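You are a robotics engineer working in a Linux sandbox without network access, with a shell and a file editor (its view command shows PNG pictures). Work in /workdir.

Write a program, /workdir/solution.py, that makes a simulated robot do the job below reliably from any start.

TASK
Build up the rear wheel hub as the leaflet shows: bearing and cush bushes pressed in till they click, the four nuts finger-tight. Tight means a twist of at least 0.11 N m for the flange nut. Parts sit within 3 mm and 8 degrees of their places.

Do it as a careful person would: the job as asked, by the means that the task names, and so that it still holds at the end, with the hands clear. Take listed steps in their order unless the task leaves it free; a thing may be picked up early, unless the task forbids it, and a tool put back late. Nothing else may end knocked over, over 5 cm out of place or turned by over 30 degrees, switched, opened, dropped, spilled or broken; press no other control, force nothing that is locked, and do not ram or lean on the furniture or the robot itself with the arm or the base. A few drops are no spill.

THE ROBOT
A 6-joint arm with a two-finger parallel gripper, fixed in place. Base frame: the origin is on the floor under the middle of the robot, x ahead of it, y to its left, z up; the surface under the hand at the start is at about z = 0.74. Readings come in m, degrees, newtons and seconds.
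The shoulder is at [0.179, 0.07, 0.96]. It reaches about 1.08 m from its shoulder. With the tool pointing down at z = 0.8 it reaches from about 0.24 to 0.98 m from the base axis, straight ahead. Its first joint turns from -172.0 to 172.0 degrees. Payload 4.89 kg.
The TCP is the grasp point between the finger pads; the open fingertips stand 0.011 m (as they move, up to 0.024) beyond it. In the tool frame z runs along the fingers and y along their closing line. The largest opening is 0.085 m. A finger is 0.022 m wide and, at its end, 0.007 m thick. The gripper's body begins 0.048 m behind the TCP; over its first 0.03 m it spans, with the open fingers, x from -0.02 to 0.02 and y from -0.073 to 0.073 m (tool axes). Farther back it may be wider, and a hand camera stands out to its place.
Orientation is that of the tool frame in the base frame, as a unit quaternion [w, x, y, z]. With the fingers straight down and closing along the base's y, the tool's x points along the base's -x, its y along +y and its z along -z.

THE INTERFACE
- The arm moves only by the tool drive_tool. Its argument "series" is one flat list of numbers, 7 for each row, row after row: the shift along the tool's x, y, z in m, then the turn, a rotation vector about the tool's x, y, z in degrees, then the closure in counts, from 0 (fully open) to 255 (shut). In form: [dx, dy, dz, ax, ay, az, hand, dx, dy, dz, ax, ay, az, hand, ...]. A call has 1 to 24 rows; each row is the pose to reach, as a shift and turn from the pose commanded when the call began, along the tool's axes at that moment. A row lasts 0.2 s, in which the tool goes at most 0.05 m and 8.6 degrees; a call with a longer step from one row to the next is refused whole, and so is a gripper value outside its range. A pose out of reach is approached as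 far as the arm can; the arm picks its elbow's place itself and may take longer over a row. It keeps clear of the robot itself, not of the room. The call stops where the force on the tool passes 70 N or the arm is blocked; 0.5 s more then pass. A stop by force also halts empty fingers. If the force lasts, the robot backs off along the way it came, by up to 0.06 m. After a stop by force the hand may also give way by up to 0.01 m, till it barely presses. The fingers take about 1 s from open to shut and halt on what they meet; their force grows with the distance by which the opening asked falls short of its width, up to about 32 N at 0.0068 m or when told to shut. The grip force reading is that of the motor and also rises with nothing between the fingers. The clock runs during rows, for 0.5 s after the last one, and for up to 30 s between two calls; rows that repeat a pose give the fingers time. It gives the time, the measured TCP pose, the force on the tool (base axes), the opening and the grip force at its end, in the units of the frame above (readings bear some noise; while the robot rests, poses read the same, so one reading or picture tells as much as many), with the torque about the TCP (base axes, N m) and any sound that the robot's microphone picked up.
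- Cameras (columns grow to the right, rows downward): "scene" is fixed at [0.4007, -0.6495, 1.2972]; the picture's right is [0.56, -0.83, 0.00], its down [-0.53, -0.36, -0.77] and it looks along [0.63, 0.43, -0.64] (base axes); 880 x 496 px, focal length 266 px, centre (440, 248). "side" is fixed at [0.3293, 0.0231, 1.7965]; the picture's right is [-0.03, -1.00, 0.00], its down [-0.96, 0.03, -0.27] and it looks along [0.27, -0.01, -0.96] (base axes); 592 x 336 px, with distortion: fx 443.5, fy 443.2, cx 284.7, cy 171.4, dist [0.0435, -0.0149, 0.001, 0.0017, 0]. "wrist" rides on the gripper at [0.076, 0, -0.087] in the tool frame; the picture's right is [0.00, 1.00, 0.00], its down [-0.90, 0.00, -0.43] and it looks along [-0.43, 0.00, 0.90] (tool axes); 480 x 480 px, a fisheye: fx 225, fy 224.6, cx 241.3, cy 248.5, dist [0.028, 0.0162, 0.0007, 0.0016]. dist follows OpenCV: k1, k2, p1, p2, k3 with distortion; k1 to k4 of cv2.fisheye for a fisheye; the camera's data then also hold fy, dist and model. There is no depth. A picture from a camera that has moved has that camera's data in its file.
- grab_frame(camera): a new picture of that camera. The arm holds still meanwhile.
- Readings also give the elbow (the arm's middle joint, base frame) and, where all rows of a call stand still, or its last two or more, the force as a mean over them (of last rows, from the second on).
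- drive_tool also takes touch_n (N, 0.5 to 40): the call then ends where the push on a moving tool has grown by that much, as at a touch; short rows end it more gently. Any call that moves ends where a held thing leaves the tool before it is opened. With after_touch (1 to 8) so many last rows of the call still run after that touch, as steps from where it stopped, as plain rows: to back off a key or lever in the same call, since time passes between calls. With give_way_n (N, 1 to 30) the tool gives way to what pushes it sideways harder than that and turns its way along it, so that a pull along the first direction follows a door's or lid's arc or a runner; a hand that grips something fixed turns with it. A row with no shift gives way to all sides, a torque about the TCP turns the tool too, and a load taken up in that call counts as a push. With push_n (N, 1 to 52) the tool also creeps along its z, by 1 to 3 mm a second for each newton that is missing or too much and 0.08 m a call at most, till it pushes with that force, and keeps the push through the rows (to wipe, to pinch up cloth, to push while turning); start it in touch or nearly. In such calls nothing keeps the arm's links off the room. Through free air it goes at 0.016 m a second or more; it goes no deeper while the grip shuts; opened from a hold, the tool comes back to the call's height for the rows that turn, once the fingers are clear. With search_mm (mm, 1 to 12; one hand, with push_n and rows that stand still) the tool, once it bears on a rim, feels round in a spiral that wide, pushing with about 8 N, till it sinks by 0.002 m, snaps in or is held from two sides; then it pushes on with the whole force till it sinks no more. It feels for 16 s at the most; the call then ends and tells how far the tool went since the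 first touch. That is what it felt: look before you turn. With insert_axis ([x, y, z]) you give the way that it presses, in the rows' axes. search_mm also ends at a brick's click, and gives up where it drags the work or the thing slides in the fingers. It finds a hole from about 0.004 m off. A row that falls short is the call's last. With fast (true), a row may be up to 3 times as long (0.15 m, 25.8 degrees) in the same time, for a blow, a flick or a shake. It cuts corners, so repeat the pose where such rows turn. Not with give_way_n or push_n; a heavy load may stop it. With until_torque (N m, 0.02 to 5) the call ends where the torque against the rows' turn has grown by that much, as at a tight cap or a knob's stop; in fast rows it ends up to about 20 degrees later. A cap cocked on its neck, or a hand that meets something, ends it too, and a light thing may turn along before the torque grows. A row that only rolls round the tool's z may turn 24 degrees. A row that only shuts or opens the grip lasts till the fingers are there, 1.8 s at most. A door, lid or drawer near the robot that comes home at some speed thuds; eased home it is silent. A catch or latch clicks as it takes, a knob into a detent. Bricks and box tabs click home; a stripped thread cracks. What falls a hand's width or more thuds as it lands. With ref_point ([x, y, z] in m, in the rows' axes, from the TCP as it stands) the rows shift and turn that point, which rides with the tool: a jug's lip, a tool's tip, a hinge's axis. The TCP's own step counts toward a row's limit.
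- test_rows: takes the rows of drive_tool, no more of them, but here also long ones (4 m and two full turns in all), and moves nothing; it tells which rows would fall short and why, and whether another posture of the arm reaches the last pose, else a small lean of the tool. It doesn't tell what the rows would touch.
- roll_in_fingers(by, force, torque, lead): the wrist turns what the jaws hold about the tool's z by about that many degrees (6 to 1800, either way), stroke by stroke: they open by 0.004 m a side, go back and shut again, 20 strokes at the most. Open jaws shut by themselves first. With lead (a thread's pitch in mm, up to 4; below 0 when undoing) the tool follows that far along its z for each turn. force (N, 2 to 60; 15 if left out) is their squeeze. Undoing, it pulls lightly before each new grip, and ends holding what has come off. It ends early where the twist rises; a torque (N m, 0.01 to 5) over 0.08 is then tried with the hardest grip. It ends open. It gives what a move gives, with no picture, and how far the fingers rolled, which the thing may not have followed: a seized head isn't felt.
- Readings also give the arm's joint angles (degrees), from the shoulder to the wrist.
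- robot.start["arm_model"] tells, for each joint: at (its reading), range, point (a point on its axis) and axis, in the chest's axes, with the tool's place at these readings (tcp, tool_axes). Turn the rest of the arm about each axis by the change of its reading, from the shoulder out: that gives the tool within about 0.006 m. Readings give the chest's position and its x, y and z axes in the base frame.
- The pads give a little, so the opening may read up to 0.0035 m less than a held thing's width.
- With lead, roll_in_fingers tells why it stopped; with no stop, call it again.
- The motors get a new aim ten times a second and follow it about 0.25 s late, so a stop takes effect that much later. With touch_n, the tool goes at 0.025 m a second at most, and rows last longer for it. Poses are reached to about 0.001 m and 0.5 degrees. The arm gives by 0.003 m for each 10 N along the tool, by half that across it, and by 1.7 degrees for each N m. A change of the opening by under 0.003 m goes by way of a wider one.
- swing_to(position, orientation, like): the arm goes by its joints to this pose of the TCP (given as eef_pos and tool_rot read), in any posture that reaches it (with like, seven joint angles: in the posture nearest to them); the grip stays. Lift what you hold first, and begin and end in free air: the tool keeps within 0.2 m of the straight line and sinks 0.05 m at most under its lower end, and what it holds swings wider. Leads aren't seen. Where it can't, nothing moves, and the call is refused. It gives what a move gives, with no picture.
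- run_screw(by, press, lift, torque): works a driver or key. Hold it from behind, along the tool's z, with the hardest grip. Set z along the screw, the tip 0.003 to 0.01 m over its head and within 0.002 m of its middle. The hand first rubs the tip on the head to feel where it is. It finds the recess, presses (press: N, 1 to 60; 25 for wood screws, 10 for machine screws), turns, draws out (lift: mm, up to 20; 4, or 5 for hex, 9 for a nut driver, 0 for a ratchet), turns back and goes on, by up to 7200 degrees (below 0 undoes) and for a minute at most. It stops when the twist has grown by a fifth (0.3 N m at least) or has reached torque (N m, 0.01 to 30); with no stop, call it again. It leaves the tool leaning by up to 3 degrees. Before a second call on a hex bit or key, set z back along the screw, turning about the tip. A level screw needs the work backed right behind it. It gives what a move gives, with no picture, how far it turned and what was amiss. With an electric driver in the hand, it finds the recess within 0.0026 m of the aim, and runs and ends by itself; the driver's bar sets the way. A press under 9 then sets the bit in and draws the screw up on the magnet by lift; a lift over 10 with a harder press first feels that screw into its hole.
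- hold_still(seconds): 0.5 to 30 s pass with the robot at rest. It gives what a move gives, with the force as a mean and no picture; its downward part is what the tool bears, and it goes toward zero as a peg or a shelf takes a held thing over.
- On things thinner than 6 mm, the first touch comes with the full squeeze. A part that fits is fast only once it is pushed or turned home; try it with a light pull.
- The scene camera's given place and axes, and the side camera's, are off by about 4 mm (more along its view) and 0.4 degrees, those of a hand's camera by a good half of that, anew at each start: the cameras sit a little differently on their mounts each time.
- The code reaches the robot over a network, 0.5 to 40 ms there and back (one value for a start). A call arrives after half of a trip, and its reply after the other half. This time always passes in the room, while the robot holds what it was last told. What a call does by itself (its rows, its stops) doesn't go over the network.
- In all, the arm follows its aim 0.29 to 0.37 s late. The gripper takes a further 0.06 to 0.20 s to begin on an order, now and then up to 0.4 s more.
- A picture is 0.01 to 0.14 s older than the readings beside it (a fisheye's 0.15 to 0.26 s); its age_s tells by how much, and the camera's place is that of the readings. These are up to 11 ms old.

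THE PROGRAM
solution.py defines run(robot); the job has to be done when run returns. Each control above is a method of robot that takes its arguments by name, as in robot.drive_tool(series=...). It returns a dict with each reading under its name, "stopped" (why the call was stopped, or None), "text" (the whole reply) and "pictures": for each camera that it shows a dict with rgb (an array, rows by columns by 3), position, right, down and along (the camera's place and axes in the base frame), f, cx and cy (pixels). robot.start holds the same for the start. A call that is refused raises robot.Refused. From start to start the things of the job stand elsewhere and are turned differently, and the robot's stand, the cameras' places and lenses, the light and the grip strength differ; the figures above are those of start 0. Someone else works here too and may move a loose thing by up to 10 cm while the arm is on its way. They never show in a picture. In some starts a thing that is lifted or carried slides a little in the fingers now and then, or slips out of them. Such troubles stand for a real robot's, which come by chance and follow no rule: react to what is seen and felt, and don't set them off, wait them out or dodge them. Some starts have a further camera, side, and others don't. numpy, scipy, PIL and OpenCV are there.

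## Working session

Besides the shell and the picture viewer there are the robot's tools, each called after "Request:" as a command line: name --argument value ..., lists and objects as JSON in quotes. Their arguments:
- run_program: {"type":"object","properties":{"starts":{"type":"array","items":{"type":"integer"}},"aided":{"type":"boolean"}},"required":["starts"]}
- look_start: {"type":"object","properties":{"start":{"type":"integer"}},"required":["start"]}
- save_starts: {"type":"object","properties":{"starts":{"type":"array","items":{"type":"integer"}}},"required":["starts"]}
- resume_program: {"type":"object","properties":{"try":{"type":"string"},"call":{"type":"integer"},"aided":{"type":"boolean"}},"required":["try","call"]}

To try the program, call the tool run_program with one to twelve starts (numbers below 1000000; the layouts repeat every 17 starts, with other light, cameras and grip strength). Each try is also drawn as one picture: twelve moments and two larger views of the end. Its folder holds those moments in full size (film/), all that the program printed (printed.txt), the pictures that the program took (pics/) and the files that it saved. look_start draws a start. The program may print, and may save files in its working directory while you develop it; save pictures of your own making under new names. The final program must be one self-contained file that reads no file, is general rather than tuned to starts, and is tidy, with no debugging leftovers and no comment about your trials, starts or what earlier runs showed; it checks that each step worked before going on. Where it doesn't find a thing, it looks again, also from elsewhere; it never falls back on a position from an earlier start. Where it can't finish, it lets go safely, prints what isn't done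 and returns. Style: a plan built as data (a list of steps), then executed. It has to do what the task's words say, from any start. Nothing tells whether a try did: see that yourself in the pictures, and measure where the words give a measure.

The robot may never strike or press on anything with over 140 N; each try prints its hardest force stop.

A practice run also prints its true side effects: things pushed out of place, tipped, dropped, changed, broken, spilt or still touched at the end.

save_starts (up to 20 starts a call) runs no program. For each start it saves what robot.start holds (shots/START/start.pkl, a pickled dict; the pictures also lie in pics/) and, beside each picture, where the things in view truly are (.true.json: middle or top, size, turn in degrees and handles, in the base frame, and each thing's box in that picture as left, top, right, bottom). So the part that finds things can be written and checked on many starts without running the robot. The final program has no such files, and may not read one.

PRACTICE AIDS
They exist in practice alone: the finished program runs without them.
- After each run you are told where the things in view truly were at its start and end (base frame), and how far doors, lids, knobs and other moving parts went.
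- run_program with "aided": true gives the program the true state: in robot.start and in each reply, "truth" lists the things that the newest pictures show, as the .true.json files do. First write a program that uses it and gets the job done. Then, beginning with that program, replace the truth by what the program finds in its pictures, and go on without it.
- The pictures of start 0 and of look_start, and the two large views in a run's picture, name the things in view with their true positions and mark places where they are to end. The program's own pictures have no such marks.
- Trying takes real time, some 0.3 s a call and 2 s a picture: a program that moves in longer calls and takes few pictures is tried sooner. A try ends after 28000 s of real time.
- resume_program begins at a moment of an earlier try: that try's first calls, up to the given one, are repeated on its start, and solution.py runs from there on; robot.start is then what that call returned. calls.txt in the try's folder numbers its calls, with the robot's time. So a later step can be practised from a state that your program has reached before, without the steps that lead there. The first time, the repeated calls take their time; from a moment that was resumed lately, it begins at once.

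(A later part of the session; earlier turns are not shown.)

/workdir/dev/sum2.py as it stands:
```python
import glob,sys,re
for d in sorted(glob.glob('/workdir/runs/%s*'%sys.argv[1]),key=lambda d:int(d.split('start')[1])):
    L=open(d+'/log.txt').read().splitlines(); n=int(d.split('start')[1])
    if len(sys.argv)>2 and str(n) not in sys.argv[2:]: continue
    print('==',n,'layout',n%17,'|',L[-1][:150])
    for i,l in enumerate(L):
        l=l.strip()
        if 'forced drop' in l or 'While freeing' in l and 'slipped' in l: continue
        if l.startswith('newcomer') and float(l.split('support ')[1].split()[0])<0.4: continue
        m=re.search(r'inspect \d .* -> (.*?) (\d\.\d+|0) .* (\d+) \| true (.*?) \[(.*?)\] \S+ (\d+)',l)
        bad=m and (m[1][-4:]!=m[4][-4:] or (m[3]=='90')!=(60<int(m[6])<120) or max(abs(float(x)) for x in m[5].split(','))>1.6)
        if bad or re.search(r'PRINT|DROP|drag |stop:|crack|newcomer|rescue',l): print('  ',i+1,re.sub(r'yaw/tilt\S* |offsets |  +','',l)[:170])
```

Request:
run_program --starts '[112,124,128,130,131,132,133,134,135,136,138,139]' --aided true

```text
start 112: the program ran to its end; ended at 2322 s after 1132 calls; force stops 0; side effects: none; picture: runs/051_start112/film.png
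truly, at the start (base frame, m): distance tube middle [0.519, -0.534, 0.762], turned 45.0 degrees; sprocket carrier middle [0.358, -0.861, 0.761], turned -120.0 degrees; bright drive sprocket middle [0.662, -0.496, 0.757], turned -135.0 degrees; axle collar middle [0.108, -0.867, 0.75], turned -174.0 degrees; wheel bearing middle [0.241, -0.736, 0.746], turned 20.0 degrees; cush bush middle [0.469, -0.787, 0.752], turned -83.0 degrees; cush bush middle [0.253, -0.65, 0.752], turned 136.0 degrees; cush bush middle [0.4, -0.503, 0.752], turned -43.0 degrees; cush bush middle [0.335, -0.701, 0.752], turned -165.0 degrees; flange nut middle [0.596, -0.668, 0.746], turned -128.0 degrees; flange nut middle [0.57, -0.713, 0.746], turned 29.0 degrees; flange nut middle [0.745, -0.585, 0.746], turned -107.0 degrees; flange nut middle [0.802, -0.655, 0.746], turned 100.0 degrees; red-ringed bright gear middle [0.011, -0.923, 0.748], turned -135.0 degrees; yellow-ringed dark gear middle [-0.046, -0.979, 0.748], turned -135.0 degrees; blue-ringed dark gear middle [0.074, -0.986, 0.748], turned -135.0 degrees
truly, at the end (base frame, m): distance tube middle [0.453, -0.622, 0.793], turned -107.0 degrees; sprocket carrier middle [0.453, -0.623, 0.833], turned -135.0 degrees; bright drive sprocket middle [0.453, -0.623, 0.841], turned -135.0 degrees; axle collar middle [0.453, -0.622, 0.852], turned 118.0 degrees; wheel bearing middle [0.453, -0.622, 0.822], turned 105.0 degrees; cush bush middle [0.479, -0.596, 0.818], turned -149.0 degrees; cush bush middle [0.426, -0.648, 0.818], turned -132.0 degrees; cush bush middle [0.479, -0.648, 0.818], turned -46.0 degrees; cush bush middle [0.426, -0.596, 0.818], turned 129.0 degrees; flange nut middle [0.41, -0.623, 0.85], turned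 -123.0 degrees; flange nut middle [0.496, -0.623, 0.85], turned 47.0 degrees; flange nut middle [0.453, -0.666, 0.85], turned 96.0 degrees; flange nut middle [0.453, -0.58, 0.85], turned 131.0 degrees; sprocket board middle [0.662, -0.496, 0.747], turned -135.0 degrees; hub leaflet middle [0.633, -0.843, 0.873], turned -136.0 degrees
distance tube: the arm was stopped: forced drop
While freeing the hand: the distance tube has slipped out of the fingers
distance tube: the distance tube is not where it was seen
bearing: the arm was stopped: stopped in row 8: the held thing left the tool; the commanded pose is now the measured one
While freeing the hand: the bearing has slipped out of the fingers
cush bush 4: the arm was stopped: forced drop
While freeing the hand: the cush bush has slipped out of the fingers
sprocket carrier: the arm was stopped: forced drop
While freeing the hand: the sprocket carrier has slipped out of the fingers
flange nut 4: the arm was stopped: forced drop
While freeing the hand: the flange nut has slipped out of the fingers
Not sure: a cush bush was heard to let go, and not to click again.
axle collar: it does not go in
Not sure: a cush bush was heard to let go, and not to click again.

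start 124: the program ran to its end; ended at 2601 s after 1276 calls; force stops 0; side effects: none; picture: runs/051_start124/film.png
truly, at the start (base frame, m): distance tube middle [0.523, -0.625, 0.762], turned -41.0 degrees; sprocket carrier middle [0.363, -0.562, 0.761], turned -38.0 degrees; bright drive sprocket middle [0.723, -0.327, 0.757], turned -132.0 degrees; axle collar middle [0.189, -0.639, 0.75], turned -82.0 degrees; wheel bearing middle [0.376, -0.708, 0.746], turned 55.0 degrees; cush bush middle [0.41, -0.379, 0.752], turned -94.0 degrees; cush bush middle [0.581, -0.283, 0.752], turned 121.0 degrees; cush bush middle [0.324, -0.295, 0.752], turned 110.0 degrees; cush bush middle [0.284, -0.637, 0.752], turned -81.0 degrees; flange nut middle [0.698, -0.492, 0.746], turned 126.0 degrees; flange nut middle [0.461, -0.315, 0.746], turned 37.0 degrees; flange nut middle [0.453, -0.504, 0.746], turned 46.0 degrees; flange nut middle [0.449, -0.417, 0.746], turned -40.0 degrees; blue-ringed bright gear middle [0.237, -0.753, 0.748], turned -135.0 degrees
truly, at the end (base frame, m): distance tube middle [0.559, -0.446, 0.793], turned 166.0 degrees; sprocket carrier middle [0.559, -0.445, 0.833], turned -45.0 degrees; bright drive sprocket middle [0.559, -0.445, 0.841], turned -46.0 degrees; axle collar middle [0.559, -0.445, 0.852], turned -145.0 degrees; wheel bearing middle [0.559, -0.445, 0.822], turned -12.0 degrees; cush bush middle [0.585, -0.419, 0.818], turned -91.0 degrees; cush bush middle [0.532, -0.419, 0.818], turned 57.0 degrees; cush bush middle [0.585, -0.472, 0.818], turned -161.0 degrees; cush bush middle [0.532, -0.472, 0.818], turned -149.0 degrees; flange nut middle [0.559, -0.402, 0.85], turned -32.0 degrees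; flange nut middle [0.516, -0.445, 0.85], turned 108.0 degrees; flange nut middle [0.559, -0.488, 0.85], turned 103.0 degrees; flange nut middle [0.602, -0.446, 0.85], turned -126.0 degrees; sprocket board middle [0.723, -0.327, 0.747], turned -132.0 degrees; hub leaflet middle [0.768, -0.641, 0.873], turned -135.0 degrees
distance tube: the arm was stopped: forced drop
While freeing the hand: the distance tube has slipped out of the fingers
cush bush 1: the arm was stopped: forced drop
While freeing the hand: the cush bush has slipped out of the fingers
sprocket: the arm was stopped: forced drop
While freeing the hand: the sprocket has slipped out of the fingers
flange nut 2: the arm was stopped: forced drop
While freeing the hand: the flange nut has slipped out of the fingers
flange nut 3: the arm was stopped: forced drop
While freeing the hand: the flange nut has slipped out of the fingers
flange nut 3: the arm was stopped: stopped in row 2: the held thing left the tool; the commanded pose is now the measured one
While freeing the hand: the flange nut has slipped out of the fingers
flange nut 3: the arm was stopped: stopped in row 2: the held thing left the tool; the commanded pose is now the measured one
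While freeing the hand: the flange nut has slipped out of the fingers
flange nut 3: the arm was stopped: stopped in row 10: the held thing left the tool; the commanded pose is now the measured one
While freeing the hand: the flange nut has slipped out of the fingers
flange nut 3: the flange nut has slipped out of the fingers

start 128: the program ran to its end; ended at 1609 s after 816 calls; force stops 0; side effects: none; picture: runs/051_start128/film.png
truly, at the start (base frame, m): distance tube middle [0.479, -0.356, 0.762], turned -106.0 degrees; sprocket carrier middle [0.736, -0.247, 0.761], turned -93.0 degrees; bright drive sprocket middle [0.545, 0.137, 0.757], turned -93.0 degrees; axle collar middle [0.808, -0.155, 0.75], turned -175.0 degrees; wheel bearing middle [0.503, -0.014, 0.746], turned 63.0 degrees; cush bush middle [0.589, -0.486, 0.752], turned 138.0 degrees; cush bush middle [0.642, -0.241, 0.752], turned 47.0 degrees; cush bush middle [0.678, -0.394, 0.752], turned -19.0 degrees; cush bush middle [0.815, -0.397, 0.752], turned -71.0 degrees; flange nut middle [0.716, 0.055, 0.746], turned -90.0 degrees; flange nut middle [0.807, -0.065, 0.746], turned 110.0 degrees; flange nut middle [0.7, 0.137, 0.746], turned -87.0 degrees; flange nut middle [0.5, -0.207, 0.746], turned 51.0 degrees; red-ringed bright gear middle [0.56, -0.595, 0.748], turned -90.0 degrees; blue-ringed bright gear middle [0.65, -0.515, 0.748], turned -90.0 degrees
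truly, at the end (base frame, m): distance tube middle [0.66, -0.07, 0.793], turned -151.0 degrees; sprocket carrier middle [0.66, -0.07, 0.833], turned -90.0 degrees; bright drive sprocket middle [0.661, -0.07, 0.841], turned -90.0 degrees; axle collar middle [0.66, -0.07, 0.852], turned -176.0 degrees; wheel bearing middle [0.66, -0.07, 0.822], turned -4.0 degrees; cush bush middle [0.66, -0.107, 0.818], turned 74.0 degrees; cush bush middle [0.697, -0.07, 0.818], turned -73.0 degrees; cush bush middle [0.66, -0.033, 0.818], turned -76.0 degrees; cush bush middle [0.623, -0.07, 0.818], turned -133.0 degrees; flange nut middle [0.63, -0.1, 0.85], turned -44.0 degrees; flange nut middle [0.691, -0.04, 0.85], turned 11.0 degrees; flange nut middle [0.691, -0.101, 0.85], turned -167.0 degrees; flange nut middle [0.63, -0.04, 0.85], turned -30.0 degrees; sprocket board middle [0.545, 0.137, 0.747], turned -93.0 degrees; hub leaflet middle [0.934, -0.083, 0.873], turned -90.0 degrees
distance tube: the arm was stopped: forced drop
While freeing the hand: the distance tube has slipped out of the fingers
distance tube: the fallen distance tube could not be lifted
cush bush 1: the arm was stopped: forced drop
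While freeing the hand: the cush bush has slipped out of the fingers

start 130: the program ran to its end; ended at 1535 s after 800 calls; force stops 0; side effects: none; picture: runs/051_start130/film.png
truly, at the start (base frame, m): distance tube middle [0.746, 0.387, 0.762], turned -171.0 degrees; sprocket carrier middle [0.939, 0.215, 0.761], turned -50.0 degrees; bright drive sprocket middle [0.517, 0.397, 0.757], turned -34.0 degrees; axle collar middle [0.777, 0.243, 0.75], turned -64.0 degrees; wheel bearing middle [1.089, 0.239, 0.746], turned -37.0 degrees; cush bush middle [0.688, 0.092, 0.752], turned 174.0 degrees; cush bush middle [0.811, 0.068, 0.752], turned -157.0 degrees; cush bush middle [0.799, 0.417, 0.752], turned 126.0 degrees; cush bush middle [0.796, 0.345, 0.752], turned -89.0 degrees; flange nut middle [0.418, 0.492, 0.746], turned -19.0 degrees; flange nut middle [0.699, 0.74, 0.746], turned 118.0 degrees; flange nut middle [0.587, 0.671, 0.746], turned 7.0 degrees; flange nut middle [0.573, 0.226, 0.746], turned -38.0 degrees; sprocket board middle [0.517, 0.397, 0.747], turned -34.0 degrees
truly, at the end (base frame, m): distance tube middle [0.693, 0.31, 0.793], turned -164.0 degrees; sprocket carrier middle [0.693, 0.311, 0.833], turned -136.0 degrees; bright drive sprocket middle [0.692, 0.311, 0.841], turned -46.0 degrees; axle collar middle [0.693, 0.311, 0.852], turned -75.0 degrees; wheel bearing middle [0.693, 0.311, 0.822], turned 175.0 degrees; cush bush middle [0.667, 0.285, 0.818], turned -88.0 degrees; cush bush middle [0.719, 0.285, 0.818], turned 134.0 degrees; cush bush middle [0.719, 0.337, 0.818], turned 117.0 degrees; cush bush middle [0.667, 0.337, 0.818], turned -91.0 degrees; flange nut middle [0.65,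 0.312, 0.85], turned -123.0 degrees; flange nut middle [0.692, 0.268, 0.85], turned 124.0 degrees; flange nut middle [0.736, 0.311, 0.85], turned -62.0 degrees; flange nut middle [0.694, 0.354, 0.85], turned -61.0 degrees; sprocket board middle [0.51, 0.401, 0.747], turned -33.0 degrees; hub leaflet middle [0.941, 0.464, 0.873], turned -46.0 degrees
cush bush 3: the arm was stopped: forced drop
While freeing the hand: the cush bush has slipped out of the fingers
sprocket carrier: the arm was stopped: forced drop
While freeing the hand: the sprocket carrier has slipped out of the fingers
sprocket: the arm was stopped: forced drop
While freeing the hand: the sprocket has slipped out of the fingers
sprocket: the sprocket has slid in the fingers
axle collar: the arm was stopped: forced drop
While freeing the hand: the axle collar has slipped out of the fingers

start 131: the program ran to its end; ended at 1543 s after 762 calls; force stops 0; side effects: none; picture: runs/051_start131/film.png
truly, at the start (base frame, m): distance tube middle [0.632, -0.072, 0.762], turned 117.0 degrees; sprocket carrier middle [0.847, -0.154, 0.761], turned 89.0 degrees; bright drive sprocket middle [0.701, 0.246, 0.757], turned -110.0 degrees; axle collar middle [0.938, 0.116, 0.75], turned -8.0 degrees; wheel bearing middle [0.912, -0.315, 0.746], turned 155.0 degrees; cush bush middle [0.842, -0.248, 0.752], turned 17.0 degrees; cush bush middle [0.758, -0.141, 0.752], turned -34.0 degrees; cush bush middle [0.73, -0.316, 0.752], turned 12.0 degrees; cush bush middle [0.762, -0.251, 0.752], turned 79.0 degrees; flange nut middle [0.948, 0.069, 0.746], turned -104.0 degrees; flange nut middle [0.94, 0.031, 0.746], turned 133.0 degrees; flange nut middle [0.872, 0.336, 0.746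], turned 89.0 degrees; flange nut middle [0.65, 0.076, 0.746], turned 120.0 degrees
truly, at the end (base frame, m): distance tube middle [0.81, 0.03, 0.793], turned 49.0 degrees; sprocket carrier middle [0.81, 0.03, 0.833], turned 90.0 degrees; bright drive sprocket middle [0.809, 0.03, 0.841], turned 179.0 degrees; axle collar middle [0.81, 0.03, 0.852], turned 6.0 degrees; wheel bearing middle [0.81, 0.03, 0.822], turned 148.0 degrees; cush bush middle [0.847, 0.03, 0.818], turned 106.0 degrees; cush bush middle [0.81, -0.007, 0.818], turned -134.0 degrees; cush bush middle [0.773, 0.03, 0.818], turned -42.0 degrees; cush bush middle [0.81, 0.067, 0.818], turned 16.0 degrees; flange nut middle [0.779, 0.0, 0.85], turned -104.0 degrees; flange nut middle [0.84, 0.06, 0.85], turned 78.0 degrees; flange nut middle [0.84, -0.001, 0.85], turned 75.0 degrees; flange nut middle [0.78, 0.06, 0.85], turned 40.0 degrees; sprocket board middle [0.701, 0.246, 0.747], turned -110.0 degrees; hub leaflet middle [1.087, -0.035, 0.873], turned -87.0 degrees
bearing: the bearing is not where it was seen
cush bush 1: the arm was stopped: forced drop
While freeing the hand: the cush bush has slipped out of the fingers
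cush bush 4: the arm was stopped: forced drop
While freeing the hand: the cush bush has slipped out of the fingers

start 132: the program ran to its end; ended at 1814 s after 944 calls; force stops 0; side effects: none; picture: runs/051_start132/film.png
truly, at the start (base frame, m): distance tube middle [0.622, -0.628, 0.762], turned 84.0 degrees; sprocket carrier middle [0.499, -0.703, 0.761], turned -106.0 degrees; bright drive sprocket middle [0.675, -0.343, 0.757], turned -135.0 degrees; axle collar middle [0.284, -0.663, 0.75], turned 164.0 degrees; wheel bearing middle [0.364, -0.448, 0.746], turned -80.0 degrees; cush bush middle [0.246, -0.72, 0.752], turned -76.0 degrees; cush bush middle [0.503, -0.858, 0.752], turned -30.0 degrees; cush bush middle [0.543, -0.38, 0.752], turned -50.0 degrees; cush bush middle [0.33, -0.497, 0.752], turned -138.0 degrees; flange nut middle [0.756, -0.433, 0.746], turned 67.0 degrees; flange nut middle [0.854, -0.312, 0.746], turned -132.0 degrees; flange nut middle [0.717, -0.462, 0.746], turned 146.0 degrees; flange nut middle [0.387, -0.541, 0.746], turned -145.0 degrees
truly, at the end (base frame, m): distance tube middle [0.559, -0.517, 0.793], turned -95.0 degrees; sprocket carrier middle [0.559, -0.516, 0.833], turned -135.0 degrees; bright drive sprocket middle [0.56, -0.516, 0.841], turned -135.0 degrees; axle collar middle [0.559, -0.517, 0.852], turned -156.0 degrees; wheel bearing middle [0.559, -0.516, 0.822], turned 8.0 degrees; cush bush middle [0.532, -0.542, 0.818], turned -148.0 degrees; cush bush middle [0.532, -0.49, 0.818], turned 68.0 degrees; cush bush middle [0.585, -0.49, 0.818], turned 152.0 degrees; cush bush middle [0.585, -0.542, 0.818], turned -46.0 degrees; flange nut middle [0.559,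 -0.473, 0.85], turned 150.0 degrees; flange nut middle [0.559, -0.559, 0.85], turned 150.0 degrees; flange nut middle [0.516, -0.516, 0.85], turned 134.0 degrees; flange nut middle [0.602, -0.517, 0.85], turned 149.0 degrees; sprocket board middle [0.675, -0.343, 0.747], turned -135.0 degrees; hub leaflet middle [0.757, -0.715, 0.873], turned -135.0 degrees
distance tube: the arm was stopped: forced drop
While freeing the hand: the distance tube has slipped out of the fingers
distance tube: the fingers missed the distance tube
bearing: the arm was stopped: stopped in row 2: the held thing left the tool; the commanded pose is now the measured one
While freeing the hand: the bearing has slipped out of the fingers
cush bush 1: the arm was stopped: forced drop
While freeing the hand: the cush bush has slipped out of the fingers
cush bush 3: the arm was stopped: forced drop
While freeing the hand: the cush bush has slipped out of the fingers
flange nut 3: the flange nut is not where it was seen
axle collar: the arm was stopped: forced drop
While freeing the hand: the axle collar has slipped out of the fingers

start 133: the program ran to its end; ended at 2151 s after 1005 calls; force stops 0; side effects: none; picture: runs/051_start133/film.png
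truly, at the start (base frame, m): distance tube middle [0.507, -0.694, 0.762], turned 144.0 degrees; sprocket carrier middle [0.357, -0.683, 0.761], turned -38.0 degrees; bright drive sprocket middle [0.623, -0.325, 0.757], turned -131.0 degrees; axle collar middle [0.162, -0.482, 0.75], turned 164.0 degrees; wheel bearing middle [0.708, -0.463, 0.746], turned -11.0 degrees; cush bush middle [0.191, -0.665, 0.752], turned 163.0 degrees; cush bush middle [0.462, -0.626, 0.752], turned -88.0 degrees; cush bush middle [0.312, -0.446, 0.752], turned 17.0 degrees; cush bush middle [0.245, -0.372, 0.752], turned -145.0 degrees; flange nut middle [0.744, -0.196, 0.746], turned 149.0 degrees; flange nut middle [0.826, -0.321, 0.746], turned -6.0 degrees; flange nut middle [0.397, -0.432, 0.746], turned 43.0 degrees; flange nut middle [0.365, -0.391, 0.746], turned -154.0 degrees
truly, at the end (base frame, m): distance tube middle [0.524, -0.48, 0.793], turned 77.0 degrees; sprocket carrier middle [0.523, -0.481, 0.833], turned -136.0 degrees; bright drive sprocket middle [0.524, -0.48, 0.841], turned -136.0 degrees; axle collar middle [0.523, -0.481, 0.852], turned 99.0 degrees; wheel bearing middle [0.523, -0.481, 0.822], turned -74.0 degrees; cush bush middle [0.497, -0.455, 0.818], turned 77.0 degrees; cush bush middle [0.549, -0.455, 0.818], turned 97.0 degrees; cush bush middle [0.549, -0.507, 0.818], turned 148.0 degrees; flange nut middle [0.523, -0.524, 0.85], turned 104.0 degrees; flange nut middle [0.523, -0.438, 0.85], turned -90.0 degrees; flange nut middle [0.566, -0.481, 0.85], turned 44.0 degrees; flange nut middle [0.48, -0.48, 0.85], turned 93.0 degrees; sprocket board middle [0.623, -0.325, 0.747], turned -131.0 degrees; hub leaflet middle [0.712, -0.692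, 0.873], turned -134.0 degrees
cush bush 2: the arm was stopped: forced drop
While freeing the hand: the cush bush has slipped out of the fingers
cush bush 3: the arm was stopped: forced drop
While freeing the hand: the cush bush has slipped out of the fingers
sprocket carrier: the arm was stopped: stopped in row 2: the held thing left the tool; the commanded pose is now the measured one
While freeing the hand: the sprocket carrier has slipped out of the fingers
sprocket carrier: the arm was stopped: forced drop
While freeing the hand: the sprocket carrier has slipped out of the fingers
flange nut 1: the arm was stopped: forced drop
While freeing the hand: the flange nut has slipped out of the fingers
flange nut 1: the arm was stopped: stopped in row 13: the held thing left the tool; the commanded pose is now the measured one
While freeing the hand: the flange nut has slipped out of the fingers
flange nut 3: the arm was stopped: forced drop
While freeing the hand: the flange nut has slipped out of the fingers

start 134: the program ran to its end; ended at 2207 s after 1090 calls; force stops 0; side effects: none; picture: runs/051_start134/film.png
truly, at the start (base frame, m): distance tube middle [0.491, -0.617, 0.762], turned -48.0 degrees; sprocket carrier middle [0.44, -0.765, 0.761], turned -39.0 degrees; bright drive sprocket middle [0.74, -0.382, 0.757], turned -135.0 degrees; axle collar middle [0.632, -0.637, 0.75], turned -174.0 degrees; wheel bearing middle [0.38, -0.379, 0.746], turned 77.0 degrees; cush bush middle [0.294, -0.594, 0.752], turned -156.0 degrees; cush bush middle [0.297, -0.707, 0.752], turned -172.0 degrees; cush bush middle [0.364, -0.491, 0.752], turned 39.0 degrees; cush bush middle [0.437, -0.59, 0.752], turned -168.0 degrees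; flange nut middle [0.663, -0.593, 0.746], turned -130.0 degrees; flange nut middle [0.898, -0.323, 0.746], turned 93.0 degrees; flange nut middle [0.849, -0.483, 0.746], turned 144.0 degrees; flange nut middle [0.678, -0.484, 0.746], turned 136.0 degrees; indicator bulb middle [0.82, -0.007, 0.762], turned -135.0 degrees; stop lamp bulb middle [0.859, 0.032, 0.765], turned -135.0 degrees; bulb holder middle [0.859, 0.032, 0.748], turned -135.0 degrees
truly, at the end (base frame, m): distance tube middle [0.559, -0.516, 0.793], turned -52.0 degrees; sprocket carrier middle [0.559, -0.516, 0.833], turned -46.0 degrees; bright drive sprocket middle [0.559, -0.516, 0.841], turned -46.0 degrees; axle collar middle [0.559, -0.517, 0.852], turned 150.0 degrees; wheel bearing middle [0.559, -0.516, 0.822], turned 161.0 degrees; cush bush middle [0.532, -0.49, 0.818], turned 134.0 degrees; cush bush middle [0.532, -0.542, 0.818], turned -59.0 degrees; cush bush middle [0.585, -0.542, 0.818], turned -31.0 degrees; cush bush middle [0.585, -0.49, 0.818], turned 127.0 degrees; flange nut middle [0.516, -0.516, 0.85], turned 151.0 degrees; flange nut middle [0.558, -0.559, 0.85], turned 29.0 degrees; flange nut middle [0.559, -0.473, 0.85], turned 148.0 degrees; flange nut middle [0.602, -0.517, 0.85], turned -27.0 degrees; sprocket board middle [0.74, -0.382, 0.747], turned -135.0 degrees; hub leaflet middle [0.739, -0.727, 0.873], turned -135.0 degrees
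distance tube: the arm was stopped: forced drop
While freeing the hand: the distance tube has slipped out of the fingers
distance tube: the arm was stopped: stopped in row 8: the held thing left the tool; the commanded pose is now the measured one
While freeing the hand: the distance tube has slipped out of the fingers
distance tube: the arm was stopped: stopped in row 9: the held thing left the tool; the commanded pose is now the measured one
While freeing the hand: the distance tube has slipped out of the fingers
bearing: the arm was stopped: forced drop
While freeing the hand: the bearing has slipped out of the fingers
cush bush 4: the arm was stopped: forced drop
While freeing the hand: the cush bush has slipped out of the fingers
sprocket: the arm was stopped: forced drop
While freeing the hand: the sprocket has slipped out of the fingers
flange nut 1: the arm was stopped: forced drop
While freeing the hand: the flange nut has slipped out of the fingers
flange nut 1: the flange nut is not where it was seen
flange nut 2: the flange nut has slid in the fingers

start 135: the program ran to its end; ended at 1512 s after 767 calls; force stops 0; side effects: none; picture: runs/051_start135/film.png
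truly, at the start (base frame, m): distance tube middle [0.63, 0.297, 0.762], turned -113.0 degrees; sprocket carrier middle [0.799, 0.335, 0.761], turned 161.0 degrees; bright drive sprocket middle [0.249, 0.52, 0.757], turned -18.0 degrees; axle collar middle [0.559, 0.271, 0.75], turned 174.0 degrees; wheel bearing middle [0.578, 0.346, 0.746], turned 106.0 degrees; cush bush middle [0.664, 0.128, 0.752], turned -107.0 degrees; cush bush middle [0.661, 0.424, 0.752], turned -53.0 degrees; cush bush middle [0.476, 0.237, 0.752], turned -18.0 degrees; cush bush middle [0.662, 0.364, 0.752], turned 145.0 degrees; flange nut middle [0.353, 0.392, 0.746], turned 101.0 degrees; flange nut middle [0.483, 0.633, 0.746], turned -75.0 degrees; flange nut middle [0.63, 0.459, 0.746], turned 37.0 degrees; flange nut middle [0.542, 0.541, 0.746], turned -132.0 degrees; sprocket board middle [0.249, 0.52, 0.747], turned -18.0 degrees
truly, at the end (base frame, m): distance tube middle [0.481, 0.453, 0.793], turned 66.0 degrees; sprocket carrier middle [0.481, 0.453, 0.833], turned 135.0 degrees; bright drive sprocket middle [0.482, 0.453, 0.841], turned -45.0 degrees; axle collar middle [0.481, 0.453, 0.852], turned 109.0 degrees; wheel bearing middle [0.481, 0.453, 0.822], turned 45.0 degrees; cush bush middle [0.507, 0.426, 0.818], turned -165.0 degrees; cush bush middle [0.507, 0.479, 0.818], turned -124.0 degrees; cush bush middle [0.455, 0.479, 0.818], turned -88.0 degrees; cush bush middle [0.455, 0.426, 0.818], turned 78.0 degrees; flange nut middle [0.481, 0.496, 0.85], turned 62.0 degrees; flange nut middle [0.438, 0.453, 0.85], turned -103.0 degrees; flange nut middle [0.481, 0.41, 0.85], turned 19.0 degrees; flange nut middle [0.524, 0.452, 0.85], turned 122.0 degrees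; sprocket board middle [0.249, 0.52, 0.747], turned -18.0 degrees; hub leaflet middle [0.632, 0.69, 0.873], turned -40.0 degrees
distance tube: the arm was stopped: forced drop
While freeing the hand: the distance tube has slipped out of the fingers
flange nut 1: the arm was stopped: forced drop
While freeing the hand: the flange nut has slipped out of the fingers

start 136: the program ran to its end; ended at 1444 s after 749 calls; force stops 0; side effects: none; picture: runs/051_start136/film.png
truly, at the start (base frame, m): distance tube middle [0.573, 0.119, 0.762], turned 179.0 degrees; sprocket carrier middle [0.508, -0.167, 0.761], turned 142.0 degrees; bright drive sprocket middle [0.653, 0.28, 0.757], turned -101.0 degrees; axle collar middle [0.8, 0.02, 0.75], turned -29.0 degrees; wheel bearing middle [0.532, -0.003, 0.746], turned 23.0 degrees; cush bush middle [0.632, -0.287, 0.752], turned 141.0 degrees; cush bush middle [0.639, -0.094, 0.752], turned -60.0 degrees; cush bush middle [0.538, -0.29, 0.752], turned 73.0 degrees; cush bush middle [0.687, -0.324, 0.752], turned 177.0 degrees; flange nut middle [0.796, 0.222, 0.746], turned 138.0 degrees; flange nut middle [0.824, 0.332, 0.746], turned 76.0 degrees; flange nut middle [0.854, 0.273, 0.746], turned -118.0 degrees; flange nut middle [0.719, -0.157, 0.746], turned -147.0 degrees
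truly, at the end (base frame, m): distance tube middle [0.66, 0.03, 0.793], turned 92.0 degrees; sprocket carrier middle [0.66, 0.03, 0.833], turned 180.0 degrees; bright drive sprocket middle [0.66, 0.031, 0.841], turned -90.0 degrees; axle collar middle [0.66, 0.03, 0.852], turned -82.0 degrees; wheel bearing middle [0.66, 0.03, 0.822], turned 17.0 degrees; cush bush middle [0.66, 0.067, 0.818], turned 76.0 degrees; cush bush middle [0.697, 0.03, 0.818], turned -125.0 degrees; cush bush middle [0.623, 0.03, 0.818], turned 10.0 degrees; cush bush middle [0.66, -0.007, 0.818], turned 107.0 degrees; flange nut middle [0.63, 0.061, 0.85], turned 17.0 degrees; flange nut middle [0.69, -0.001, 0.85], turned -4.0 degrees; flange nut middle [0.63, 0.0, 0.85], turned 135.0 degrees; flange nut middle [0.691, 0.06, 0.85], turned 138.0 degrees; sprocket board middle [0.653, 0.28, 0.747], turned -101.0 degrees; hub leaflet middle [0.941, 0.03, 0.873], turned -90.0 degrees
sprocket carrier: the arm was stopped: forced drop
While freeing the hand: the sprocket carrier has slipped out of the fingers
sprocket: the arm was stopped: forced drop
While freeing the hand: the sprocket has slipped out of the fingers
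flange nut 2: the flange nut is not where it was seen

start 138: the program ran to its end; ended at 1548 s after 802 calls; force stops 0; side effects: none; picture: runs/051_start138/film.png
truly, at the start (base frame, m): distance tube middle [0.774, -0.214, 0.762], turned -150.0 degrees; sprocket carrier middle [0.885, -0.233, 0.761], turned -69.0 degrees; bright drive sprocket middle [0.708, 0.207, 0.757], turned -62.0 degrees; axle collar middle [0.749, -0.153, 0.75], turned 135.0 degrees; wheel bearing middle [0.94, -0.111, 0.746], turned 96.0 degrees; cush bush middle [0.644, -0.232, 0.752], turned -23.0 degrees; cush bush middle [0.951, -0.042, 0.752], turned -23.0 degrees; cush bush middle [0.658, 0.029, 0.752], turned 4.0 degrees; cush bush middle [0.808, -0.388, 0.752], turned 90.0 degrees; flange nut middle [0.908, 0.079, 0.746], turned -124.0 degrees; flange nut middle [0.867, 0.257, 0.746], turned 140.0 degrees; flange nut middle [0.904, 0.132, 0.746], turned 63.0 degrees; flange nut middle [0.865, 0.204, 0.746], turned 39.0 degrees; sprocket board middle [0.708, 0.207, 0.747], turned -62.0 degrees
truly, at the end (base frame, m): distance tube middle [0.81, -0.02, 0.793], turned 149.0 degrees; sprocket carrier middle [0.81, -0.02, 0.833], turned -90.0 degrees; bright drive sprocket middle [0.81, -0.02, 0.841], turned -91.0 degrees; axle collar middle [0.81, -0.02, 0.852], turned 71.0 degrees; wheel bearing middle [0.81, -0.02, 0.822], turned 101.0 degrees; cush bush middle [0.773, -0.02, 0.818], turned -13.0 degrees; cush bush middle [0.847, -0.02, 0.818], turned -26.0 degrees; cush bush middle [0.81, 0.017, 0.818], turned -60.0 degrees; cush bush middle [0.81, -0.057, 0.818], turned 26.0 degrees; flange nut middle [0.841, 0.01, 0.85], turned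 160.0 degrees; flange nut middle [0.84, -0.051, 0.85], turned 70.0 degrees; flange nut middle [0.779, -0.05, 0.85], turned 57.0 degrees; flange nut middle [0.78, 0.01, 0.85], turned 80.0 degrees; sprocket board middle [0.708, 0.207, 0.747], turned -62.0 degrees; hub leaflet middle [1.091, -0.02, 0.873], turned -90.0 degrees
cush bush 3: the arm was stopped: forced drop
While freeing the hand: the cush bush has slipped out of the fingers
flange nut 1: the arm was stopped: forced drop
While freeing the hand: the flange nut has slipped out of the fingers
flange nut 3: the arm was stopped: forced drop
While freeing the hand: the flange nut has slipped out of the fingers
flange nut 4: the arm was stopped: forced drop
While freeing the hand: the flange nut has slipped out of the fingers

start 139: the program ran to its end; ended at 1821 s after 902 calls; force stops 0; side effects: none; picture: runs/051_start139/film.png
truly, at the start (base frame, m): distance tube middle [0.437, -0.33, 0.762], turned 15.0 degrees; sprocket carrier middle [0.427, -0.629, 0.761], turned -111.0 degrees; bright drive sprocket middle [0.661, -0.298, 0.757], turned -136.0 degrees; axle collar middle [0.284, -0.554, 0.75], turned -64.0 degrees; wheel bearing middle [0.391, -0.418, 0.746], turned -87.0 degrees; cush bush middle [0.387, -0.311, 0.752], turned -8.0 degrees; cush bush middle [0.308, -0.728, 0.752], turned 7.0 degrees; cush bush middle [0.59, -0.565, 0.752], turned -142.0 degrees; cush bush middle [0.22, -0.433, 0.752], turned 138.0 degrees; flange nut middle [0.889, -0.432, 0.746], turned 147.0 degrees; flange nut middle [0.921, -0.308, 0.746], turned 25.0 degrees; flange nut middle [0.66, -0.486, 0.746], turned -21.0 degrees; flange nut middle [0.543, -0.341, 0.746], turned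 56.0 degrees
truly, at the end (base frame, m): distance tube middle [0.524, -0.481, 0.793], turned -73.0 degrees; sprocket carrier middle [0.523, -0.481, 0.833], turned -135.0 degrees; bright drive sprocket middle [0.524, -0.481, 0.841], turned -136.0 degrees; axle collar middle [0.524, -0.48, 0.852], turned -130.0 degrees; wheel bearing middle [0.523, -0.481, 0.822], turned -148.0 degrees; cush bush middle [0.549, -0.507, 0.818], turned 79.0 degrees; cush bush middle [0.497, -0.507, 0.818], turned -54.0 degrees; cush bush middle [0.549, -0.455, 0.818], turned 69.0 degrees; flange nut middle [0.524, -0.438, 0.85], turned -29.0 degrees; flange nut middle [0.523, -0.524, 0.85], turned -65.0 degrees; flange nut middle [0.566, -0.481, 0.85], turned 148.0 degrees; flange nut middle [0.48, -0.48, 0.85], turned -27.0 degrees; sprocket board middle [0.661, -0.298, 0.747], turned -136.0 degrees; hub leaflet middle [0.738, -0.668, 0.873], turned -137.0 degrees
cush bush 1: the arm was stopped: forced drop
While freeing the hand: the cush bush has slipped out of the fingers
sprocket: the arm was stopped: forced drop
While freeing the hand: the sprocket has slipped out of the fingers
flange nut 1: the arm was stopped: forced drop
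While freeing the hand: the flange nut has slipped out of the fingers
flange nut 1: the flange nut has slid in the fingers
flange nut 3: the arm was stopped: forced drop
While freeing the hand: the flange nut has slipped out of the fingers
flange nut 3: the flange nut has slid in the fingers
```

```bash
cd /workdir; grep -n "heard\|clicks\|PRINT" runs/051_start112/log.txt | cut -c1-190 | tail -90
```

```text
8:PRINT distance tube: the arm was stopped: forced drop
9:  114 #68 trouble clicks 0 [('tube', [0.431, -0.613, 0.837], 90)]
10:PRINT While freeing the hand: the distance tube has slipped out of the fingers
19:PRINT distance tube: the distance tube is not where it was seen
20:  256 #122 trouble clicks 0 [('tube', [0.341, -0.495, 0.749], 90)]
30:  368 #173 top 4 N excess -0.1 clicks 0
35:PRINT bearing: the arm was stopped: stopped in row 8: the held thing left the tool; the commanded pose is now the measured one
36:  400 #191 trouble clicks 0 [('tube', [0.453, -0.622, 0.793], 180)]
37:PRINT While freeing the hand: the bearing has slipped out of the fingers
46:      heard snap at 496.0
47:  497 #236 top 12 N excess 0.1 clicks 1
53:      heard snap at 542.5
54:  544 #263 top 12 N excess 0.2 clicks 2
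60:      heard snap at 590.3
61:  591 #290 top 12 N excess 0.0 clicks 3
69:      heard snap at 641.0
70:  642 #319 top 12 N excess 0.1 clicks 4
75:PRINT cush bush 4: the arm was stopped: forced drop
76:  679 #340 trouble clicks 4 [('tube', [0.453, -0.622, 0.793], 180)]
77:PRINT While freeing the hand: the cush bush has slipped out of the fingers
90:      heard snap at 833.4
91:  834 #409 top 12 N excess 0.1 clicks 5
98:PRINT sprocket carrier: the arm was stopped: forced drop
99:  872 #429 trouble clicks 5 [('tube', [0.453, -0.622, 0.793], 180)]
100:PRINT While freeing the hand: the sprocket carrier has slipped out of the fingers
110:  962 #474 top 4 N excess -0.2 clicks 5
116:      heard pop at 995.6
117: 1005 #499 top 4 N excess 0.1 clicks 4
118:      heard snap at 1011.9
119: 1013 #503 top 4 N excess 0.0 clicks 5
184:      heard pop at 1355.7
211:      heard thud at 1496.0
214:PRINT flange nut 4: the arm was stopped: forced drop
215: 1500 #756 trouble clicks 4 [('tube', [0.453, -0.622, 0.793], 180)]
216:PRINT While freeing the hand: the flange nut has slipped out of the fingers
228:      heard pop at 1646.9
230:      heard pop at 1649.1
234:      heard snap at 1670.2
253: 1756 #874 top 10 N excess 0.2 clicks 3
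254:      heard snap at 1766.7
255: 1768 #879 top 10 N excess 0.0 clicks 4
256: 1779 #884 top 10 N excess 0.1 clicks 4
257: 1791 #889 top 10 N excess 0.1 clicks 4
258: 1802 #894 top 10 N excess 0.3 clicks 4
259: 1814 #899 top 10 N excess 0.0 clicks 4
260: 1826 #904 top 10 N excess 0.2 clicks 4
261: 1837 #909 top 10 N excess 0.0 clicks 4
262: 1849 #914 top 15 N excess 0.0 clicks 4
263: 1861 #919 top 15 N excess 0.1 clicks 4
264: 1872 #924 top 15 N excess 0.3 clicks 4
265: 1884 #929 top 15 N excess 0.1 clicks 4
266: 1896 #934 top 22 N excess 0.0 clicks 4
267: 1908 #939 top 22 N excess 0.3 clicks 4
268: 1921 #944 top 22 N excess 0.2 clicks 4
269: 1933 #949 top 22 N excess 0.0 clicks 4
270: 1945 #954 top 30 N excess 0.0 clicks 4
271: 1957 #959 top 30 N excess 0.1 clicks 4
272: 1969 #964 top 30 N excess 0.1 clicks 4
273: 1981 #969 top 30 N excess 0.0 clicks 4
274:PRINT Not sure: a cush bush was heard to let go, and not to click again.
292:PRINT axle collar: it does not go in
293: 2039 #1005 trouble clicks 4 [('tube', [0.453, -0.622, 0.793], 180)]
299: 2083 #1030 top 4 N excess 0.1 clicks 4
300: 2095 #1035 top 10 N excess 0.0 clicks 4
301: 2106 #1040 top 10 N excess 0.0 clicks 4
302: 2118 #1045 top 10 N excess 0.1 clicks 4
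303: 2129 #1050 top 10 N excess 0.3 clicks 4
304: 2141 #1055 top 10 N excess 0.0 clicks 4
305: 2152 #1060 top 10 N excess 0.0 clicks 4
306: 2164 #1065 top 10 N excess 0.0 clicks 4
307: 2175 #1070 top 10 N excess 0.1 clicks 4
308: 2187 #1075 top 15 N excess 0.1 clicks 4
309: 2199 #1080 top 15 N excess 0.1 clicks 4
310: 2211 #1085 top 15 N excess 0.0 clicks 4
311: 2223 #1090 top 15 N excess 0.0 clicks 4
312: 2235 #1095 top 22 N excess 0.1 clicks 4
313: 2247 #1100 top 22 N excess -0.1 clicks 4
314: 2259 #1105 top 22 N excess 0.1 clicks 4
315: 2271 #1110 top 22 N excess 0.0 clicks 4
316: 2283 #1115 top 30 N excess 0.0 clicks 4
317: 2295 #1120 top 30 N excess 0.1 clicks 4
318: 2308 #1125 top 30 N excess 0.2 clicks 4
319: 2320 #1130 top 30 N excess -0.2 clicks 4
320:PRINT Not sure: a cush bush was heard to let go, and not to click again.
321: 2322 #1131 end clicks 4 [('tube', [0.453, -0.622, 0.793], 180)]
```

```bash
cd /workdir; grep -c "heard.*pop" runs/04[6-9]*/log.txt runs/05*/log.txt | grep -v ":0"; python3 dev/sum2.py 051 124 128 132 133 134 | cut -c1-150
```

```text
runs/046_start17/log.txt:4
runs/047_start18/log.txt:3
runs/047_start19/log.txt:2
runs/047_start20/log.txt:3
runs/047_start21/log.txt:5
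runs/047_start22/log.txt:1
runs/047_start23/log.txt:4
runs/047_start25/log.txt:7
runs/047_start26/log.txt:1
runs/047_start27/log.txt:4
runs/047_start28/log.txt:4
runs/047_start29/log.txt:1
runs/048_start111/log.txt:2
runs/048_start113/log.txt:2
runs/048_start114/log.txt:9
runs/048_start115/log.txt:6
runs/048_start116/log.txt:3
runs/048_start117/log.txt:4
runs/048_start118/log.txt:1
runs/048_start120/log.txt:1
runs/048_start122/log.txt:2
runs/051_start112/log.txt:4
runs/051_start124/log.txt:4
runs/051_start128/log.txt:5
runs/051_start130/log.txt:2
runs/051_start131/log.txt:1
runs/051_start132/log.txt:7
runs/051_start133/log.txt:1
runs/051_start134/log.txt:14
runs/051_start135/log.txt:12
runs/051_start136/log.txt:5
runs/051_start138/log.txt:1
runs/051_start139/log.txt:2
== 124 layout 5 |  2601 #1275 end clicks 5 []
   7 DROP distance tube [23.0, -33.9] height 190.9
   13 newcomer distance tube [8.6, -199.1] 10.5 lean 84 support 1.97 | true distance tube [0.1, 2.0, 1.4] 90
   15 175 #97 rescue [-24.0.0.] opening 0.049 short [0.3, 0.1, -6.3]
   36 DROP cush bush [38.9, 0.4] height 189.8
   42 newcomer cush bush [-18.4, 20.6] 95.7 lean 29 support 3.38 | true cush bush [-1.4, 2.3, -3.3] 89
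   44 457 #230 rescue [98.0.0.] opening 0.035 short [0.5, 0.5, -6.5]
   94 DROP sprocket [1.6, 48.6] height 146.4
   100 newcomer sprocket [2.0, 1.7] 117.4 lean 2 support 2.3 | true bright drive sprocket [-0.4, -0.4, 0.4] 0
   103 956 #485 rescue [-38.2.1.] opening 0.065 short [0.3, 0.6, -3.6]
   143 DROP flange nut [-29.6, -31.0] height 189.9
   149 newcomer flange nut [-48.6, 4.4] 107.1 lean 58 support 2.11 | true flange nut [-0.2, 0.3, -1.0] 60
   151 1295 #646 rescue [-143.0.0.] opening 0.027 short [-0.1, -0.3, -6.3]
   185 DROP flange nut [10.0, 40.4] height 186.6
   191 newcomer flange nut [180.1, 115.2] 7.9 lean 51 support 1.36 | true flange nut [1.8, -0.4, -0.1] 97
   193 1581 #778 rescue [-48.30.0.] opening 0.028 short [1.7, -1.3, -4.5]
   198 DROP flange nut [-209.9, -1.0] height 56.6
   199 stop: stopped in row 2: the held thing left the tool; the commanded pose is now the measured one at 1653.6 [410.1, -297.4, 796.6]
   200 PRINT flange nut 3: the arm was stopped: stopped in row 2: the held thing left the tool; the commanded pose is now the measured one
   205 newcomer flange nut [-208.3, -1.6] 8.0 lean 69 support 1.24 | true flange nut [0.8, 1.0, 0.0] 103
   211 DROP flange nut [-190.1, 0.0] height 59.9
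   212 stop: stopped in row 2: the held thing left the tool; the commanded pose is now the measured one at 1764.7 [424.8, -310.7, 799.9]
   213 PRINT flange nut 3: the arm was stopped: stopped in row 2: the held thing left the tool; the commanded pose is now the measured one
   218 newcomer flange nut [-192.2, 5.8] 7.2 lean 77 support 1.68 | true flange nut [0.3, 0.9, -0.9] 94
   229 DROP flange nut [-192.0, 1.9] height 68.0
   230 stop: stopped in row 10: the held thing left the tool; the commanded pose is now the measured on at 1918.1 [424.8, -308.0, 808.0]
   231 PRINT flange nut 3: the arm was stopped: stopped in row 10: the held thing left the tool; the commanded pose is now the measured one
   236 newcomer flange nut [-168.3, 53.5] 7.6 lean 76 support 0.96 | true flange nut [1.0, -0.4, -0.4] 101
   246 PRINT flange nut 3: the flange nut has slipped out of the fingers
   250 newcomer flange nut [-171.3, 13.4] 7.4 lean 75 support 1.39 | true flange nut [1.5, -0.5, 1.4] 0
== 128 layout 9 |  1609 #815 end clicks 5 [('tube', [0.66, -0.07, 0.793], 180), ('bush', [0.697, -0.07, 0.818], 180)]
   7 DROP distance tube [-0.9, 0.9] height 167.2
   13 newcomer distance tube [-14.3, -15.1] 88.3 lean 83 support 2.97 | true distance tube [-8.9, -6.3, -3.8] 43
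   14 newcomer distance tube [-5.8, -0.1] 82.0 lean 72 support 0.43 | true distance tube [-0.5, 8.6, -10.0] 43
   15 180 #98 rescue [22.0.0.] opening 0.027 short [0.5, -0.4, 9.8]
   16 PRINT distance tube: the fallen distance tube could not be lifted
   20 newcomer distance tube [-9.9, -10.5] 89.3 lean 85 support 2.87 | true distance tube [-5.6, -6.8, -2.7] 68
   22 258 #128 rescue [-157.0.0.] opening 0.031 short [-0.7, -0.1, -5.7]
   43 DROP cush bush [36.9, 0.1] height 136.4
   49 newcomer cush bush [-39.7, 4.5] 93.3 lean 31 support 2.72 | true cush bush [-2.4, 1.1, -2.7] 134
   51 545 #260 rescue [-171.0.0.] opening 0.032 short [0.2, -0.4, -6.2]
== 132 layout 13 |  1814 #943 end clicks 5 [('tube', [0.559, -0.517, 0.793], 180), ('bush', [0.585, -0.49, 0.818], 180)]
   7 DROP distance tube [123.2, -34.0] height 190.4
   13 newcomer distance tube [130.3, 27.4] 9.9 lean 89 support 3.02 | true distance tube [0.5, -0.0, 0.8] 90
   16 PRINT distance tube: the fingers missed the distance tube
   20 newcomer distance tube [133.9, 31.5] 9.1 lean 87 support 3.13 | true distance tube [0.9, -0.7, 0.1] 90
   34 DROP bearing [-185.5, -91.1] height 59.2
   35 stop: stopped in row 2: the held thing left the tool; the commanded pose is now the measured one at 382.9 [363.6, -449.0, 799.2]
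   36 PRINT bearing: the arm was stopped: stopped in row 2: the held thing left the tool; the commanded pose is now the measured one
   53 DROP cush bush [35.4, -1.0] height 135.4
   59 newcomer cush bush [133.6, 164.2] 11.8 lean 87 support 2.04 | true cush bush [0.7, 0.2, 0.8] 90
   95 DROP cush bush [-151.0, 0.3] height 190.3
   101 newcomer cush bush [-259.0, 52.2] 12.2 lean 5 support 2.24 | true cush bush [1.2, 0.2, 0.2] 0
   202 1342 #701 inspect 2 flange nut -> distance tube 0.0 -42 0 0 at [ 0.7575 -0.4329] turn 0.0 0 | true flange nut [16.5, 60.1] 64.0 0
   203 PRINT flange nut 3: the flange nut is not where it was seen
   275 DROP axle collar [-11.1, -37.0] height 190.8
   281 newcomer axle collar [-31.6, -239.5] 9.1 lean 14 support 2.0 | true axle collar [-0.9, 0.2, -0.9] 0
== 133 layout 14 |  2151 #1004 end clicks 5 [('bush', [0.497, -0.455, 0.818], 180)]
   28 DROP cush bush [-136.3, -88.9] height 190.2
   45 DROP cush bush [-37.6, -0.2] height 163.9
   51 newcomer cush bush [15.6, 10.7] 95.0 lean 28 support 3.28 | true cush bush [1.6, 0.6, -4.0] 90
   53 477 #244 rescue [-87.0.0.] opening 0.038 short [-0.1, -0.1, -6.0]
   76 DROP sprocket carrier [25.5, -260.9] height 79.4
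   77 stop: stopped in row 2: the held thing left the tool; the commanded pose is now the measured one at 702.0 [356.6, -683.5, 819.5]
   78 PRINT sprocket carrier: the arm was stopped: stopped in row 2: the held thing left the tool; the commanded pose is now the measured one
   83 newcomer sprocket carrier [22.8, -276.5] 17.4 lean 3 support 0.56 | true sprocket carrier [-1.4, -2.6, -3.5] 0
   88 DROP sprocket carrier [-1.3, -0.3] height 151.8
   94 newcomer sprocket carrier [-0.3, -0.2] 89.7 lean 2 support 2.84 | true sprocket carrier [-0.3, 0.1, -3.2] 0
   108 DROP flange nut [31.3, 30.1] height 191.8
   114 newcomer flange nut [0.2, 53.2] 104.6 lean 67 support 1.0 | true flange nut [-0.2, -0.5, 0.7] 162
   116 1041 #499 rescue [52.0.0.] opening 0.027 short [0.4, -0.0, -1.2]
   128 DROP flange nut [31.2, 28.0] height 190.4
   129 stop: stopped in row 13: the held thing left the tool; the commanded pose is now the measured on at 1218.9 [564.9, -483.2, 930.5]
   130 PRINT flange nut 1: the arm was stopped: stopped in row 13: the held thing left the tool; the commanded pose is now the measured one
   135 newcomer flange nut [11.6, -105.2] 6.9 lean 84 support 0.51 | true flange nut [0.9, -0.6, 0.9] 0
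   195 DROP flange nut [-15.8, 63.4] height 189.9
   201 newcomer flange nut [-0.5, 108.1] 5.5 lean 11 support 0.73 | true flange nut [-1.9, 0.8, -6.5] 0
   203 1728 #804 rescue [ 26. -15.0.] opening 0.027 short [1.0, 0.7, 5.8]
== 134 layout 15 |  2207 #1089 end clicks 5 [('tube', [0.559, -0.516, 0.793], 180), ('bush', [0.532, -0.542, 0.818], 180)]
   7 DROP distance tube [-1.9, 0.3] height 189.7
   13 newcomer distance tube [6.7, -3.4] 88.8 lean 61 support 2.41 | true distance tube [-0.0, -0.3, -3.2] 67
   15 173 #97 rescue [-13.0.0.] opening 0.048 short [-0.8, 0.8, -6.3]
   22 DROP distance tube [-113.9, 56.0] height 186.7
   23 stop: stopped in row 8: the held thing left the tool; the commanded pose is now the measured one at 280.5 [517.8, -395.9, 926.8]
   24 PRINT distance tube: the arm was stopped: stopped in row 8: the held thing left the tool; the commanded pose is now the measured one
   29 newcomer distance tube [-193.4, 93.8] 22.8 lean 7 support 1.73 | true distance tube [-0.6, 2.1, 0.8] 180
   34 DROP distance tube [-140.6, 67.6] height 189.2
   35 stop: stopped in row 9: the held thing left the tool; the commanded pose is now the measured one at 360.3 [507.2, -368.8, 929.3]
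   36 PRINT distance tube: the arm was stopped: stopped in row 9: the held thing left the tool; the commanded pose is now the measured one
   41 newcomer distance tube [-227.1, 138.1] 10.4 lean 81 support 2.42 | true distance tube [0.1, 0.2, 1.4] 90
   55 DROP bearing [-223.3, -28.4] height 190.5
   61 newcomer bearing [-216.6, -32.4] 10.2 lean 25 support 0.92 | true wheel bearing [-0.3, 0.3, 4.3] 0
   95 DROP cush bush [-4.2, -68.7] height 191.4
   96 stop: stopped in row 13: the held thing left the tool; the commanded pose is now the measured on at 795.4 [507.0, -561.6, 931.5]
   98 DROP cush bush [-4.7, -72.3] height 191.3
   104 newcomer cush bush [-10.7, -207.1] 10.8 lean 89 support 2.32 | true cush bush [-0.6, -0.7, -0.2] 90
   127 DROP sprocket [1.5, 52.1] height 148.9
   133 newcomer sprocket [3.6, 9.6] 116.5 lean 1 support 2.41 | true bright drive sprocket [-0.0, 0.1, -0.5] 0
   135 1113 #564 rescue [-132.-0.1.] opening 0.065 short [-0.4, -0.5, -2.7]
   150 DROP flange nut [-67.7, 16.8] height 188.3
   156 newcomer flange nut [-89.4, 13.3] 5.4 lean 10 support 1.43 | true flange nut [0.9, -0.4, -0.5] 0
   159 1351 #662 drag Pose(place=array([ 0.4936, -0.4392,0.7761]), yaw=-146.30586320619395, tilt=3.895458526471015, cant=37.82985518716683) [-0.04950.
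   161 1367 #669 inspect 2 flange nut -> distance tube 0.0094 -149 0 0 at [ 0.4544 -0.3933] turn 0.0 0 | true flange nut [-30.6, 28.7] 14.0 0
   162 PRINT flange nut 1: the flange nut is not where it was seen
   166 newcomer flange nut [-119.0, 14.5] 6.2 lean 90 support 1.75 | true flange nut [-0.2, 0.4, 0.3] 0
   206 PRINT flange nut 2: the flange nut has slid in the fingers
```

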